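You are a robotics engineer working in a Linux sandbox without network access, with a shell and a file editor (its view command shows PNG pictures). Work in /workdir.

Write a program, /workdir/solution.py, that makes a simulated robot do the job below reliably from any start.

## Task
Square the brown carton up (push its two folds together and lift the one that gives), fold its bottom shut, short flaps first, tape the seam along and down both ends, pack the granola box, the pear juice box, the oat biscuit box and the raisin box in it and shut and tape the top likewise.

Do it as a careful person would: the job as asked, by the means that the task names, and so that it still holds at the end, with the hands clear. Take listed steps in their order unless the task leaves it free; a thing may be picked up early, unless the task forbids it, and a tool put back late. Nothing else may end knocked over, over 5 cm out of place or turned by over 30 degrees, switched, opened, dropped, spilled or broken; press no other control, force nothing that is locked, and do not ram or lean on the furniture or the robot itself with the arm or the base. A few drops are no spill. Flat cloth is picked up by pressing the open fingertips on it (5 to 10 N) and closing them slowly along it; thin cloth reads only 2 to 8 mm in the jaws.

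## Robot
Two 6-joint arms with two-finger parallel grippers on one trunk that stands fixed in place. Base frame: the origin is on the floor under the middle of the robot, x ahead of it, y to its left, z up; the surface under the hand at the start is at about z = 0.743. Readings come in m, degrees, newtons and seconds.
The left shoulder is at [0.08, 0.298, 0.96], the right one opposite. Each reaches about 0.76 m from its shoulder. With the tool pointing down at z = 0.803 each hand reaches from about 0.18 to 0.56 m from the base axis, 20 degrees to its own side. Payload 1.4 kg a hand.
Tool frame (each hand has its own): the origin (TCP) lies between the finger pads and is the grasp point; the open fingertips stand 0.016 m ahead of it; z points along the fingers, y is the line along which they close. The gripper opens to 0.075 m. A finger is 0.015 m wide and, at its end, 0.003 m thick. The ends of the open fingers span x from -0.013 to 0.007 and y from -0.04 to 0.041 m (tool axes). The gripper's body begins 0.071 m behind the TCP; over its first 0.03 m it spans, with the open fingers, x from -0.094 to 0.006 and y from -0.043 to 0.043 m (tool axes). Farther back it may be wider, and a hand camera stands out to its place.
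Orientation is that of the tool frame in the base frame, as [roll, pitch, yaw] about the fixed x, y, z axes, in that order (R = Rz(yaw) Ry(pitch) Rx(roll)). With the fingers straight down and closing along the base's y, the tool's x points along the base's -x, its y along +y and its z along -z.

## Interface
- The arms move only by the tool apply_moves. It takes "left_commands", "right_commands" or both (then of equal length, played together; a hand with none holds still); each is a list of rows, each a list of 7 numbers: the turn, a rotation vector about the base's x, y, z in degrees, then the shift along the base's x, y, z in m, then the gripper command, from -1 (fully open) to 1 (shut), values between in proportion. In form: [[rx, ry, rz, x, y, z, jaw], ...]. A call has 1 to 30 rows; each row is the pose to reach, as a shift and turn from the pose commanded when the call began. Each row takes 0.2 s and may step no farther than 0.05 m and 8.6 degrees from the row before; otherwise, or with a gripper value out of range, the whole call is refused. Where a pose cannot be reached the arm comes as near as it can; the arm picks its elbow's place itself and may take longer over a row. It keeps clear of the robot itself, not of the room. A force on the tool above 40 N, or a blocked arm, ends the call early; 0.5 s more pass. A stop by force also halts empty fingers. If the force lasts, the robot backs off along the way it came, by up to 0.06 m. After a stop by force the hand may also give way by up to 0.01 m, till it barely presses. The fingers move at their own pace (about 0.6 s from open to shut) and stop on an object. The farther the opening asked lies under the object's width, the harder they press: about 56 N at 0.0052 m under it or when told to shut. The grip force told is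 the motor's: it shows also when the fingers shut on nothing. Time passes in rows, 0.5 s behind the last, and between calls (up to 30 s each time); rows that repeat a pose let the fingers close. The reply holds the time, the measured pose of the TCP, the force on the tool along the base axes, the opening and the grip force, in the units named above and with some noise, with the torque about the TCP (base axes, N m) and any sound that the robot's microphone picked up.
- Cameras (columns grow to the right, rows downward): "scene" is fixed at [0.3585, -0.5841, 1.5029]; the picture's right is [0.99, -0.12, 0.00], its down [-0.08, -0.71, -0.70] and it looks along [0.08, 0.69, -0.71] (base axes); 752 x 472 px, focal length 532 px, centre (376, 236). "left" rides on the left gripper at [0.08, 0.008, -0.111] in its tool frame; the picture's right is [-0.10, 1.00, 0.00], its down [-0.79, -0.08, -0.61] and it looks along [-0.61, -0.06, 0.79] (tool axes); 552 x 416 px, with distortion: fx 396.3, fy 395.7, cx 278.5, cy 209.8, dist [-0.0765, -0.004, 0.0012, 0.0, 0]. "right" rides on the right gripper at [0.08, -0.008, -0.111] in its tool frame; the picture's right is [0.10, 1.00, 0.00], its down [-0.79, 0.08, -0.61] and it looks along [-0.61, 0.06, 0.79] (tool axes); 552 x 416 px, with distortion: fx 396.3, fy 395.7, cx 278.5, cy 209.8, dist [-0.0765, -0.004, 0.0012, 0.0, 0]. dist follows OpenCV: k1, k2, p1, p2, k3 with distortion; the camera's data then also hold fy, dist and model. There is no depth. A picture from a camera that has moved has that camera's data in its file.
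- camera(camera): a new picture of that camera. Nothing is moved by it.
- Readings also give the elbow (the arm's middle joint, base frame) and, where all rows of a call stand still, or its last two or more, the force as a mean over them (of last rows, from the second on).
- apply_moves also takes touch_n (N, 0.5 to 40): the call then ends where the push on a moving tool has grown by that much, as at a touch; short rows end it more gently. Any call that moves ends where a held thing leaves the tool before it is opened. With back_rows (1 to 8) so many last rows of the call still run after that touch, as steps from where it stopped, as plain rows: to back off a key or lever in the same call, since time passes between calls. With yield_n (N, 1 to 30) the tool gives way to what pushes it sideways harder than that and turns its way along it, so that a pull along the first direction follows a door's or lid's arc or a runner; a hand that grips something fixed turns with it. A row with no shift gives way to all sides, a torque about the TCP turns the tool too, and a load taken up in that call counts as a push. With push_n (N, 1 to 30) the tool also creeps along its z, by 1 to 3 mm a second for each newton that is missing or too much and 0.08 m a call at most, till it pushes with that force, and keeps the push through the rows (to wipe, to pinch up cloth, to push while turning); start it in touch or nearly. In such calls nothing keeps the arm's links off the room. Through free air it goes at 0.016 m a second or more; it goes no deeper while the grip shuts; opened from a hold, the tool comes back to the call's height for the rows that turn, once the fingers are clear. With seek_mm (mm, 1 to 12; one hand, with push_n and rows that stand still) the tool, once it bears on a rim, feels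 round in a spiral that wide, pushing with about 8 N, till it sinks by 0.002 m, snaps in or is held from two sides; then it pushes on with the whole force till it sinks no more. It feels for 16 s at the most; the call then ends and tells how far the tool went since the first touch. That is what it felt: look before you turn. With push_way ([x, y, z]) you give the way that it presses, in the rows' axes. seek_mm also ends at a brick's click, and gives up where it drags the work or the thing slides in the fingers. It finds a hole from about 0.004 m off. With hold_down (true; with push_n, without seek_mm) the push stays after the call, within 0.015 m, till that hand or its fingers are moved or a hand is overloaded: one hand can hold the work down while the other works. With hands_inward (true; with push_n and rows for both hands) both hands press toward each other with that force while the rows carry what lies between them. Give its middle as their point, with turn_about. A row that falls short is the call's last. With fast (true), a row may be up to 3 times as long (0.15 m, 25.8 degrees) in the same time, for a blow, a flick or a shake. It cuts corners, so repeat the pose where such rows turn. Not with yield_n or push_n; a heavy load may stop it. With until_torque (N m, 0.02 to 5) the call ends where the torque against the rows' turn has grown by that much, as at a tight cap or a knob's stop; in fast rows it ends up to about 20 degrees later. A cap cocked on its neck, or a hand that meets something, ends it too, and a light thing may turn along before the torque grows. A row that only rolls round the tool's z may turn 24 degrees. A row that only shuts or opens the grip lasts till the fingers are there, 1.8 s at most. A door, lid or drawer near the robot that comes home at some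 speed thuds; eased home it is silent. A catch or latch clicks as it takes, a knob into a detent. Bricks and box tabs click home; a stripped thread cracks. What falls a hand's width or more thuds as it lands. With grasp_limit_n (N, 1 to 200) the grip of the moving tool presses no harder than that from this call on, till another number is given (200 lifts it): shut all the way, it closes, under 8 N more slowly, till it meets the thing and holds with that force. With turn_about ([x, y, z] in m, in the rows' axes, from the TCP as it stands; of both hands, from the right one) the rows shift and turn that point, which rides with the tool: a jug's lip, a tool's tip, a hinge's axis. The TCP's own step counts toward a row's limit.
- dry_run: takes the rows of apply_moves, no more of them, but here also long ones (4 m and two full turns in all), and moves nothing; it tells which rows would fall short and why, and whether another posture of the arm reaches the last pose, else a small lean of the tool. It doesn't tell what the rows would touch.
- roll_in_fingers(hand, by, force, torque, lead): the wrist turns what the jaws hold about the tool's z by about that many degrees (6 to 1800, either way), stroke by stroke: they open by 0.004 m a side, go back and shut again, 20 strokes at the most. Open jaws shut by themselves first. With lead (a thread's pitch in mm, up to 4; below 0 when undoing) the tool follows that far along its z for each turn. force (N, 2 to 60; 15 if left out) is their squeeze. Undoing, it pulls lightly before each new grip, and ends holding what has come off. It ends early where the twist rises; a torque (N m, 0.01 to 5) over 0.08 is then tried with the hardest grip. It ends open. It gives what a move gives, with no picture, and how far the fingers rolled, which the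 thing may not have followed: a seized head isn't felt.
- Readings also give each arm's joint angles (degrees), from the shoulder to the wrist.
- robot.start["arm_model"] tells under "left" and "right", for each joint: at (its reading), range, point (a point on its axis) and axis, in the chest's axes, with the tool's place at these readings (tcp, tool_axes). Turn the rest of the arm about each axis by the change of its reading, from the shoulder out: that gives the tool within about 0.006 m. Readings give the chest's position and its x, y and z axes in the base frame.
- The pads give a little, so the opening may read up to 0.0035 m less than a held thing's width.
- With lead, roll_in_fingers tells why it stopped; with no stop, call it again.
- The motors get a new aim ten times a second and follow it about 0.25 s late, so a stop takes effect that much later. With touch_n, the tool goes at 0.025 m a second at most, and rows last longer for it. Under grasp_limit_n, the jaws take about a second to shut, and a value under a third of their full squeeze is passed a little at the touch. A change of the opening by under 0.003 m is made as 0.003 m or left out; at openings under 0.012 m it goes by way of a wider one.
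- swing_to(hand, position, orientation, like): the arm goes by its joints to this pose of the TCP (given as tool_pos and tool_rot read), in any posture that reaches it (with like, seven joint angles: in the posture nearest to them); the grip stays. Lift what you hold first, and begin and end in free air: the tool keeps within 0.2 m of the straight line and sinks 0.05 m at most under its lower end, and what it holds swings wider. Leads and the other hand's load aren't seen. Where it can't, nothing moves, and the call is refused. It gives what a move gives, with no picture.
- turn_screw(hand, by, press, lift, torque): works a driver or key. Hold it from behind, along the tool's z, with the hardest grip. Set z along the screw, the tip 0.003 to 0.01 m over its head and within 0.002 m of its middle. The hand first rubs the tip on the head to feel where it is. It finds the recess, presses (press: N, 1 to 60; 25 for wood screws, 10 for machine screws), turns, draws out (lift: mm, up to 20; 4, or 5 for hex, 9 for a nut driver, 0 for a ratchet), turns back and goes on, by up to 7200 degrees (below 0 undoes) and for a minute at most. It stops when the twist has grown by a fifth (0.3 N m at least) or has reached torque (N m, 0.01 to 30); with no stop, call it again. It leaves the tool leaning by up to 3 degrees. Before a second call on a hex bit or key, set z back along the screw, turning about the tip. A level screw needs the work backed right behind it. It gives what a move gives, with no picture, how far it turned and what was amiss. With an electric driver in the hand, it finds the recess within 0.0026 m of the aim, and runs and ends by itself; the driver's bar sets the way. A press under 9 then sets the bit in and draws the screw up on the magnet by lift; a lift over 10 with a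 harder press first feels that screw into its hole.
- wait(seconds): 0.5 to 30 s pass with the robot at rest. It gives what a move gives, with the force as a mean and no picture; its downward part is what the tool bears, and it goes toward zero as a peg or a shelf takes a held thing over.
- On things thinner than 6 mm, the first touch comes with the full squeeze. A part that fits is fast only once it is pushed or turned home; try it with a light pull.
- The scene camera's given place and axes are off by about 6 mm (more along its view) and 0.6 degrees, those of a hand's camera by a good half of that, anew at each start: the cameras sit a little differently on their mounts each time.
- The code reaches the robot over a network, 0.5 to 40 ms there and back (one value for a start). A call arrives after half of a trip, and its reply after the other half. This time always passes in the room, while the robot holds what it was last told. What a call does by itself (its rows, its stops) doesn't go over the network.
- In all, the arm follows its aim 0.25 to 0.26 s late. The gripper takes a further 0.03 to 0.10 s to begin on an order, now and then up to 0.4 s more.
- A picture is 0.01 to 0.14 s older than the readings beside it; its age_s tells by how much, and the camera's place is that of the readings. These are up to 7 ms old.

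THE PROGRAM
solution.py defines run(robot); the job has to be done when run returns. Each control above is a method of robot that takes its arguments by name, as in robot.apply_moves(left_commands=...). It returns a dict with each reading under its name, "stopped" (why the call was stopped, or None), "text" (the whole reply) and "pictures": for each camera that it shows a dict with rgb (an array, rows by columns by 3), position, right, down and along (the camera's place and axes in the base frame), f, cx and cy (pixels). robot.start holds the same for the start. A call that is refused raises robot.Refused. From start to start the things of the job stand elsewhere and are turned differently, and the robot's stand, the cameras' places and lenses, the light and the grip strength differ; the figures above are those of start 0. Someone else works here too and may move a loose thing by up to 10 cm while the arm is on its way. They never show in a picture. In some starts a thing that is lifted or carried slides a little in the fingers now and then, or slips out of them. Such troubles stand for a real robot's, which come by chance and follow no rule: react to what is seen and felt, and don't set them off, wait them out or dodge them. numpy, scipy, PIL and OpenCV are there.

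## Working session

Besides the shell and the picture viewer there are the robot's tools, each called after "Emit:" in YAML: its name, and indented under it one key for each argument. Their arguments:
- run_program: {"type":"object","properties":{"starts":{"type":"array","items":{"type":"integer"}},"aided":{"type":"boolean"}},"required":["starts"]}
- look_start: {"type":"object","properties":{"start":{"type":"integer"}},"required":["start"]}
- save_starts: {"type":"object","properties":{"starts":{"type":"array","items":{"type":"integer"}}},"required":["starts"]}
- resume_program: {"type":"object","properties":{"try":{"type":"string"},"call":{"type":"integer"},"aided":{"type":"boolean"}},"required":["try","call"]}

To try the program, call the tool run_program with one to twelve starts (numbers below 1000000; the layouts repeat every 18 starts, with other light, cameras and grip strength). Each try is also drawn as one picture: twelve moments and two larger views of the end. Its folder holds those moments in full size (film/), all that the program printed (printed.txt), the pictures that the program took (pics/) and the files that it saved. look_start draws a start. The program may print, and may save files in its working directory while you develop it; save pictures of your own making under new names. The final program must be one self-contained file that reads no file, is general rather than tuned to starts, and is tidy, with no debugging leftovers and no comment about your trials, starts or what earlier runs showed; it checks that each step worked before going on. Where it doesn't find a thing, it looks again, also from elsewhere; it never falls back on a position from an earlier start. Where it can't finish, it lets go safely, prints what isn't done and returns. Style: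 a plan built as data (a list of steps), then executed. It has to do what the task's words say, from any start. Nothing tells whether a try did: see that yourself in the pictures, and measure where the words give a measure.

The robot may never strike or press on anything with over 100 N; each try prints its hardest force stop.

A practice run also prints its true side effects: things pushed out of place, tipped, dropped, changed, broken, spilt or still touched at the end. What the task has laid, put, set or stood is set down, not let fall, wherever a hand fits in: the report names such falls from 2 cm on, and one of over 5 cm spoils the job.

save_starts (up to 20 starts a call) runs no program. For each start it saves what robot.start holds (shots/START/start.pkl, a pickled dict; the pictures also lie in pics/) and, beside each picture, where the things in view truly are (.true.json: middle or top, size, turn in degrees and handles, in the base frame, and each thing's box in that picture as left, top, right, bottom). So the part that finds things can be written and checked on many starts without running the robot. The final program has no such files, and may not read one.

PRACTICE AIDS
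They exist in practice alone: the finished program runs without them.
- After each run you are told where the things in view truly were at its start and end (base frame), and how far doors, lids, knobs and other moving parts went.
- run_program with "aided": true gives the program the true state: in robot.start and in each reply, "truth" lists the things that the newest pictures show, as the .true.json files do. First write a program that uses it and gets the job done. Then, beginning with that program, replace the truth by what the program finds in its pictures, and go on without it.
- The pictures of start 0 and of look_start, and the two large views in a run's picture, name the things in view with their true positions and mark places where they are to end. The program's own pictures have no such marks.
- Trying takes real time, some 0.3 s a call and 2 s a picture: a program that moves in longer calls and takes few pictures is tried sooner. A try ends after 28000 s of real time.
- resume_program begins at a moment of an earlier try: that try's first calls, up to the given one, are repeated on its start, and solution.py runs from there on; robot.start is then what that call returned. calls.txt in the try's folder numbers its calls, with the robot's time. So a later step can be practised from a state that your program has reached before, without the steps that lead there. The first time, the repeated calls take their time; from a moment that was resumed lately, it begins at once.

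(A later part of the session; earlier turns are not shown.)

View /workdir/v/a.png

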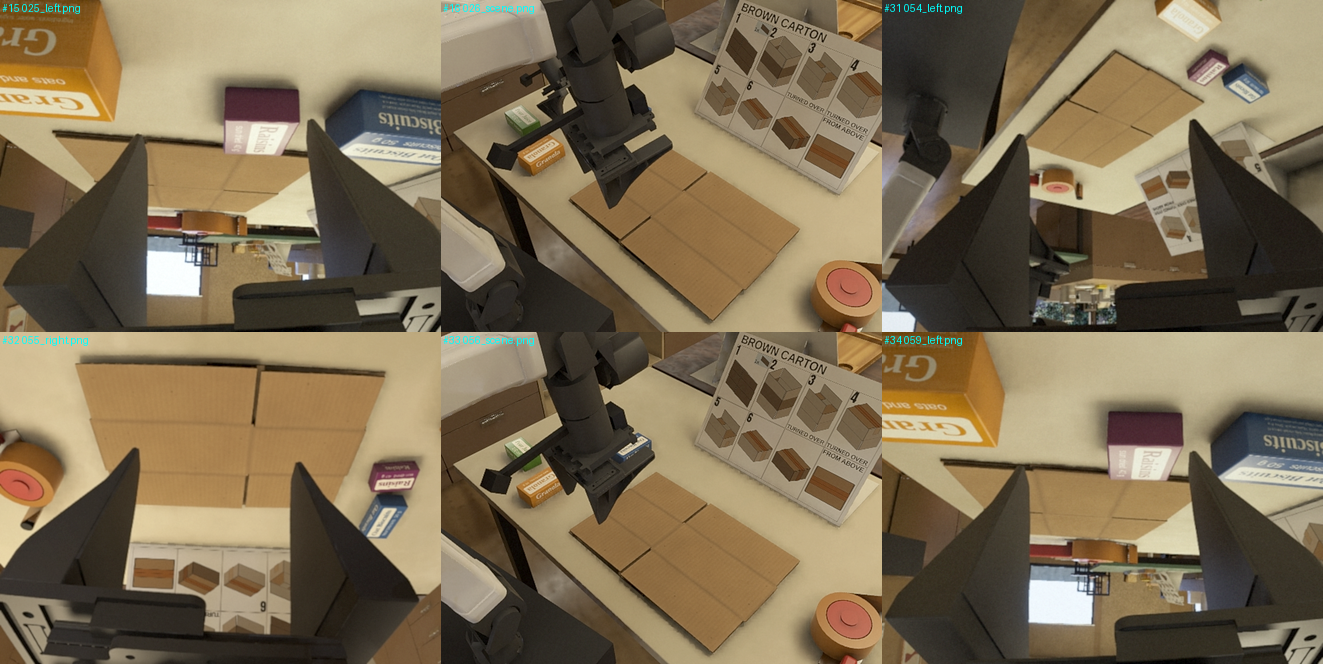

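```bash
cd /workdir && wc -l src/*.py
```

```text
   118 src/a_geometry.py
   345 src/b_arm.py
   193 src/c_view.py
   271 src/d_things.py
   106 src/e_carton.py
   158 src/f_bench.py
   106 src/g_shift.py
   140 src/h_square.py
   164 src/i_fold.py
   108 src/j_handle.py
   182 src/k_tape.py
    89 src/l_boxes.py
    45 src/m_station.py
   131 src/n_pack.py
    88 src/y_plan.py
  2244 total
```

```bash
cd /workdir && cat src/k_tape.py
```

```text
# ---------------------------------------------------------------- taping

GUN_LEAN = vec(10, 0, -12, 22, 34)
CARRYING = Grasp(vec(-0.08 + 0 * GUN_LEAN, HANDLE[1], 0.025), Ry(180 - GUN_LEAN))
TAPING = Grasp(vec(-0.06, HANDLE[1], 0.025), Ry(170) @ Rz(180))     # the only one with which the roller gets round
HANGING = np.array([[0, 0, -1], [0, -1, 0], [-1, 0, 0]])            # the gun's axes over a seam that runs along y
TAPE_WIDTH = 0.048
TAPE_DOWN = 0.059                                                   # how far the roller goes down each end


def roller_at(carton, along, down, bearing, lean, force=0.0, gap=0.0):
    """The aim for the roller on the seam; it lies off the carton by `bearing` from straight up."""
    normal = carton.R @ vec(0, sin(bearing), cos(bearing))
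    spot = carton.at(0, along * (LENGTH + CARD) / 2, (HEIGHT + CARD) / 2 - down) + (ROLLER_RADIUS + gap) * normal
    return Aim(spot, carton.R @ Rx(lean) @ HANGING @ TAPING.R, -force * normal, TAPING.in_tool(ROLLER))


# The roller's way as (along, down, bearing, lean, force, gap). It eases off round the edges, where it would shoot ahead.
BEFORE_THE_END, IN_SIGHT = (-1, -0.04, -90, 28, 0, 0.04), (-0.5, 0, 0, 5, 0, 0.025)
UP_THE_END = [(-1, TAPE_DOWN, -90, 32, 5.5), (-1, 0.035, -90, 32, 5.5), (-1, 0.007, -90, 32, 5.5), (-1, 0.003, -90, 32, 1)]
FIRST_HALF = [(-0.9, 0, 0, 30, 0, 0.004), (-0.9, 0, 0, 30, 3), (-0.88, 0, 0, 28, 7),
              (-0.7, 0, 0, 16, 7), (-0.4, 0, 0, 0, 7), (-0.1, 0, 0, 0, 7)]
SECOND_HALF = [(0.2, 0, 0, 0, 7), (0.5, 0, 0, -10, 7), (0.75, 0, 0, -28, 7), (0.93, 0, 0, -42, 7), (0.98, 0, 0, -48, 1)]
DOWN_THE_END = [(1, 0.002, 90, -52, 0, 0.01), (1, 0.02, 90, -52, 0, 0.01), (1, 0.02, 90, -52, 5.5), (1, 0.04, 90, -52, 5.5),
                (1, TAPE_DOWN, 90, -52, 5.5), (1, 0.035, 90, -52, 5.5), (1, 0.008, 90, -52, 5.5)]


class Roller:
    """Runs the roller along the carton: it gives way across the surface and keeps to its line along it."""

    def __init__(self, bench):
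        self.bench, self.point, self.felt, self.trim = bench, TAPING.in_tool(ROLLER), ZERO, ZERO

    def at(self, *mark, **how):
        return replace(roller_at(self.bench.carton, *mark, **how), point=self.point)

    def sight(self):
        """Find where the roller really hangs, by the orange tape on it; the left camera looks along the seam."""
        robot = self.bench.robot
        robot.move(step=0.015, turn=5, right=self.at(*IN_SIGHT))
        robot.settle('right')
        view = self.bench.glance((0.004, 1.5, 0.5, 0.1))[0][0]
        x, z = np.meshgrid(np.arange(-40, 41) * 0.002, np.arange(-25, 26) * 0.002)
        offsets = turned(self.bench.carton.R, vec(x, 0, z))
        orange = sample(view.tones, view.project(robot.place('right') + offsets))[..., 1:].sum(axis=-1) > 0.85
        band = (np.abs(x) < TAPE_WIDTH / 2) & (np.abs(z) < ROLLER_RADIUS)
        beside = (np.abs(x) < TAPE_WIDTH / 2 + 0.01) & (np.abs(z + 0.005) < ROLLER_RADIUS + 0.005) & ~band
        match = cv2.filter2D(np.float32(orange), -1, np.float32(band) - beside) / band.sum()
        print('      sight %.2f' % match.max(), x.ravel()[match.argmax()], z.ravel()[match.argmax()])
        if match.max() < 0.5:
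            raise Failed('the roller is not in sight')
        self.point = self.point + offsets.reshape(-1, 3)[match.argmax()] @ robot.aim('right').R

    def reaches(self, mark):
        robot, aim, normal = self.bench.robot, self.at(*mark), self.bench.carton.R @ Rx(-mark[2]) @ UP
        robot.move(step=0.007, turn=5, right=aim.shifted(self.felt + self.trim, aim.force))
        miss = robot.place('right') - aim.p - self.felt
        roller_report(self, mark, miss)
        if norm(miss) > 0.016:
            self.trim = ZERO
            return False
        if norm(aim.force) > 5:
            self.felt = self.felt + 0.6 * (miss @ normal) * normal
        self.trim = self.trim - 0.6 * miss
        self.trim = self.trim - (self.trim @ normal) * normal
        return True

    def run(self, marks):
        """Where the roller catches or slips, it is brought to the mark without pressure and pressed on again."""
        for mark in marks:
            if not (self.reaches(mark) or self.reaches((*mark[:4], 0, 0.018)) and self.reaches(mark)):
                raise Failed('the roller has left its line')


def seam_holds(bench, carton):
    """The room to spare for taping, and how the left hand holds the flaps down for each half of the seam."""
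    robot, around = bench.imagined().robot, bench.surroundings(GUN)
    robot.arms['right'].carry(*load_of(GUN, TAPING))
    robot.arms['right'].opening = 0.0
    choices = [((0, 0.085), (-90, 55, 0), combinations((0, -15, 15, 30), (0, 10, -7), (0,)), FULL_OPENING,
                UP_THE_END[::3] + FIRST_HALF[1::2]),
               ((0.07, 0.05), (-150, 25, -70), combinations(range(-15, 61, 15), (0, 10, 20, -7), (0, 35, 70)), 0.0,
                SECOND_HALF[::2] + DOWN_THE_END[::4])]
    shut, holds, least = around + carton.shut().blocks(), [], 1.0
    for spot, posture, changes, opening, marks in choices:
        robot.arms['left'].opening = opening
        aims = Aim(carton.at(*spot, HEIGHT / 2 + CARD), carton.R @ slant(*(vec(*changes) + posture).T))
        way = [roller_at(carton, *mark) for mark in marks]
        spare = robot.comfort('left', [(aims, shut)] + [(aims, [], robot.arms['right'].joints(aim)[0]) for aim in way])
        best = np.argmax(np.minimum(spare, ENOUGH) - norm(vec(*changes)) / 10000)
        least = min(least, spare[best], robot.comfort('right', [(aim, around) for aim in way])[0])
        holds.append(aims[best])
    return least, holds


def room_to_tape(bench, carton):
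    return seam_holds(bench, carton)[0]


def move_gun(bench, goal):
    spare = np.minimum(*(ease_of(bench, 'right', gun, CARRYING) for gun in (bench.things[GUN], goal)))
    grasp = CARRYING[np.argmax(np.minimum(spare, ENOUGH) - np.abs(GUN_LEAN - 10) / 10000)]
    pick_up(bench, 'right', GUN, grasp)
    put_down(bench, 'right', grasp, goal)


def lay_gun_ready(bench):
    """Lay the gun where the right hand can take it for taping, out of the carton's way."""
    if ease_of(bench, 'right', bench.things[GUN], TAPING)[0] > 0.002:
        return
    x, y, yaw = combinations(np.arange(0.15, 0.6, 0.025), np.arange(-0.7, -0.25, 0.025), range(-10, 121, 10))
    guns, others = Thing(GUN, vec(x, y, bench.z), yaw), bench.surroundings(GUN)[1:] + [bench.carton.footprint()]
    parts = np.array([guns.place + turned(Rz(yaw), part) for part in (HANDLE - 0.02 * EX, ROLL, ROLLER)])
    spare = np.min([ease_of(bench, 'right', guns, grasp) for grasp in (TAPING, CARRYING[0])]
                   + [*(distance_to(others, parts) - 0.06), *(bench.from_edge(parts) - 0.01)], axis=0)
    best = np.argmax(np.minimum(spare, 0.014) - 0.02 * np.hypot(x - 0.4, y + 0.52))
    if spare[best] < 0.003:
        raise Failed('there is no place for the tape gun')
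    move_gun(bench, Thing(GUN, guns.place[best], yaw[best]))


def put_gun_back(bench):
    gun, home = bench.things[GUN], bench.gun_home
    if norm(gun.place - home.place) > 0.02 or abs(wrap(gun.yaw - home.yaw)) > 12:
        move_gun(bench, home)


def bare_places(carton, views):
    """Which places along the seam and down its ends show no tape; tape is much less blue than the card beside it."""
    ends = [(side, down, 90 * side) for side in (-1, 1) for down in (0.015, 0.027, 0.04)]
    along, down, bearing = np.transpose(ends + [(along, 0, 0) for along in np.linspace(-0.9, 0.9, 19)])
    normals = turned(carton.R, vec(0, sin(bearing), cos(bearing)))
    points = carton.at(vec(-0.04, -0.008, 0.008, 0.04)[:, None], along * (LENGTH + CARD) / 2, (HEIGHT + CARD) / 2 - down)
    contrast = np.zeros(len(along))
    for view in views:
        tones = sample(view.tones, view.project(points))[..., 1:].sum(axis=-1)
        seen = view.shows(points).all(axis=0) & (np.sum(unit(view.place - points[1]) * normals, axis=-1) > 0.15)
        contrast = np.maximum(contrast, seen * (vec(-0.5, 0.5, 0.5, -0.5) @ tones))
    print('      contrast', *(contrast * 100).round().astype(int))
    return contrast < 0.12


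def check_tape(bench):
    """Look at the seam from above and, where that leaves a doubt, at the ends from their sides."""
    views, _ = bench.look((0.01, 4, 0.5, 0.1), [bench.carton, bench.carton.folded(near=55.0, far=55.0)])
    carton = bench.carton
    for hand, side in reversed(SIDE.items()):
        if bare_places(carton, views).any():
            aim = bench.facing(hand, carton.at(0, side * LENGTH / 2, 0.04), side * carton.R[:, 1])
            bench.robot.travel(bench.obstacles(), **{hand: aim})
            views.append(bench.view(hand))
    if bare_places(carton, views).any():
        raise Failed('the seam is not taped all the way')


def tape_seam(bench):
    """Run the gun up the right end, along the seam and down the left end, while the left hand holds the flaps down."""
    bring_carton(bench, TAPING_PLACE, room_to_tape)
    lay_gun_ready(bench)
    robot, carton = bench.robot, bench.carton
    both, edge = seam_holds(bench, carton)[1]
    pick_up(bench, 'right', GUN, TAPING)
    roller = Roller(bench)
    robot.travel(bench.obstacles(GUN), pace=0.8, right=roller.at(*BEFORE_THE_END))
    robot.travel(bench.obstacles(GUN), FULL_OPENING, left=both.shifted(0.08 * UP))
    robot.move(step=0.01, left=[both.shifted(0.025 * UP, -10 * UP), both.shifted(ZERO, -18 * UP)])
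    bench.carton = carton.shut()
    roller.sight()
    robot.move(step=0.02, turn=5, right=[roller.at(*BEFORE_THE_END), roller.at(*UP_THE_END[0][:4], gap=0.03)])
    robot.settle('right')
    roller.run(UP_THE_END + FIRST_HALF)
    robot.move(left=both.shifted(0.04 * UP))
    robot.travel(bench.obstacles(GUN), 0.0, left=edge.shifted(0.035 * UP))
    robot.move(step=0.01, left=[edge.shifted(0.004 * UP), edge.shifted(ZERO, -15 * UP)])
    roller.run(SECOND_HALF + DOWN_THE_END)
    robot.move(step=0.012, right=roller.at(*DOWN_THE_END[-1][:4], gap=0.035))
    robot.move(left=edge.shifted(0.04 * UP))
    robot.travel(bench.obstacles(GUN), FULL_OPENING, left=bench.lookout('left', carton.centre, 45))
    put_down(bench, 'right', TAPING, bench.things[GUN])
    check_tape(bench)
```

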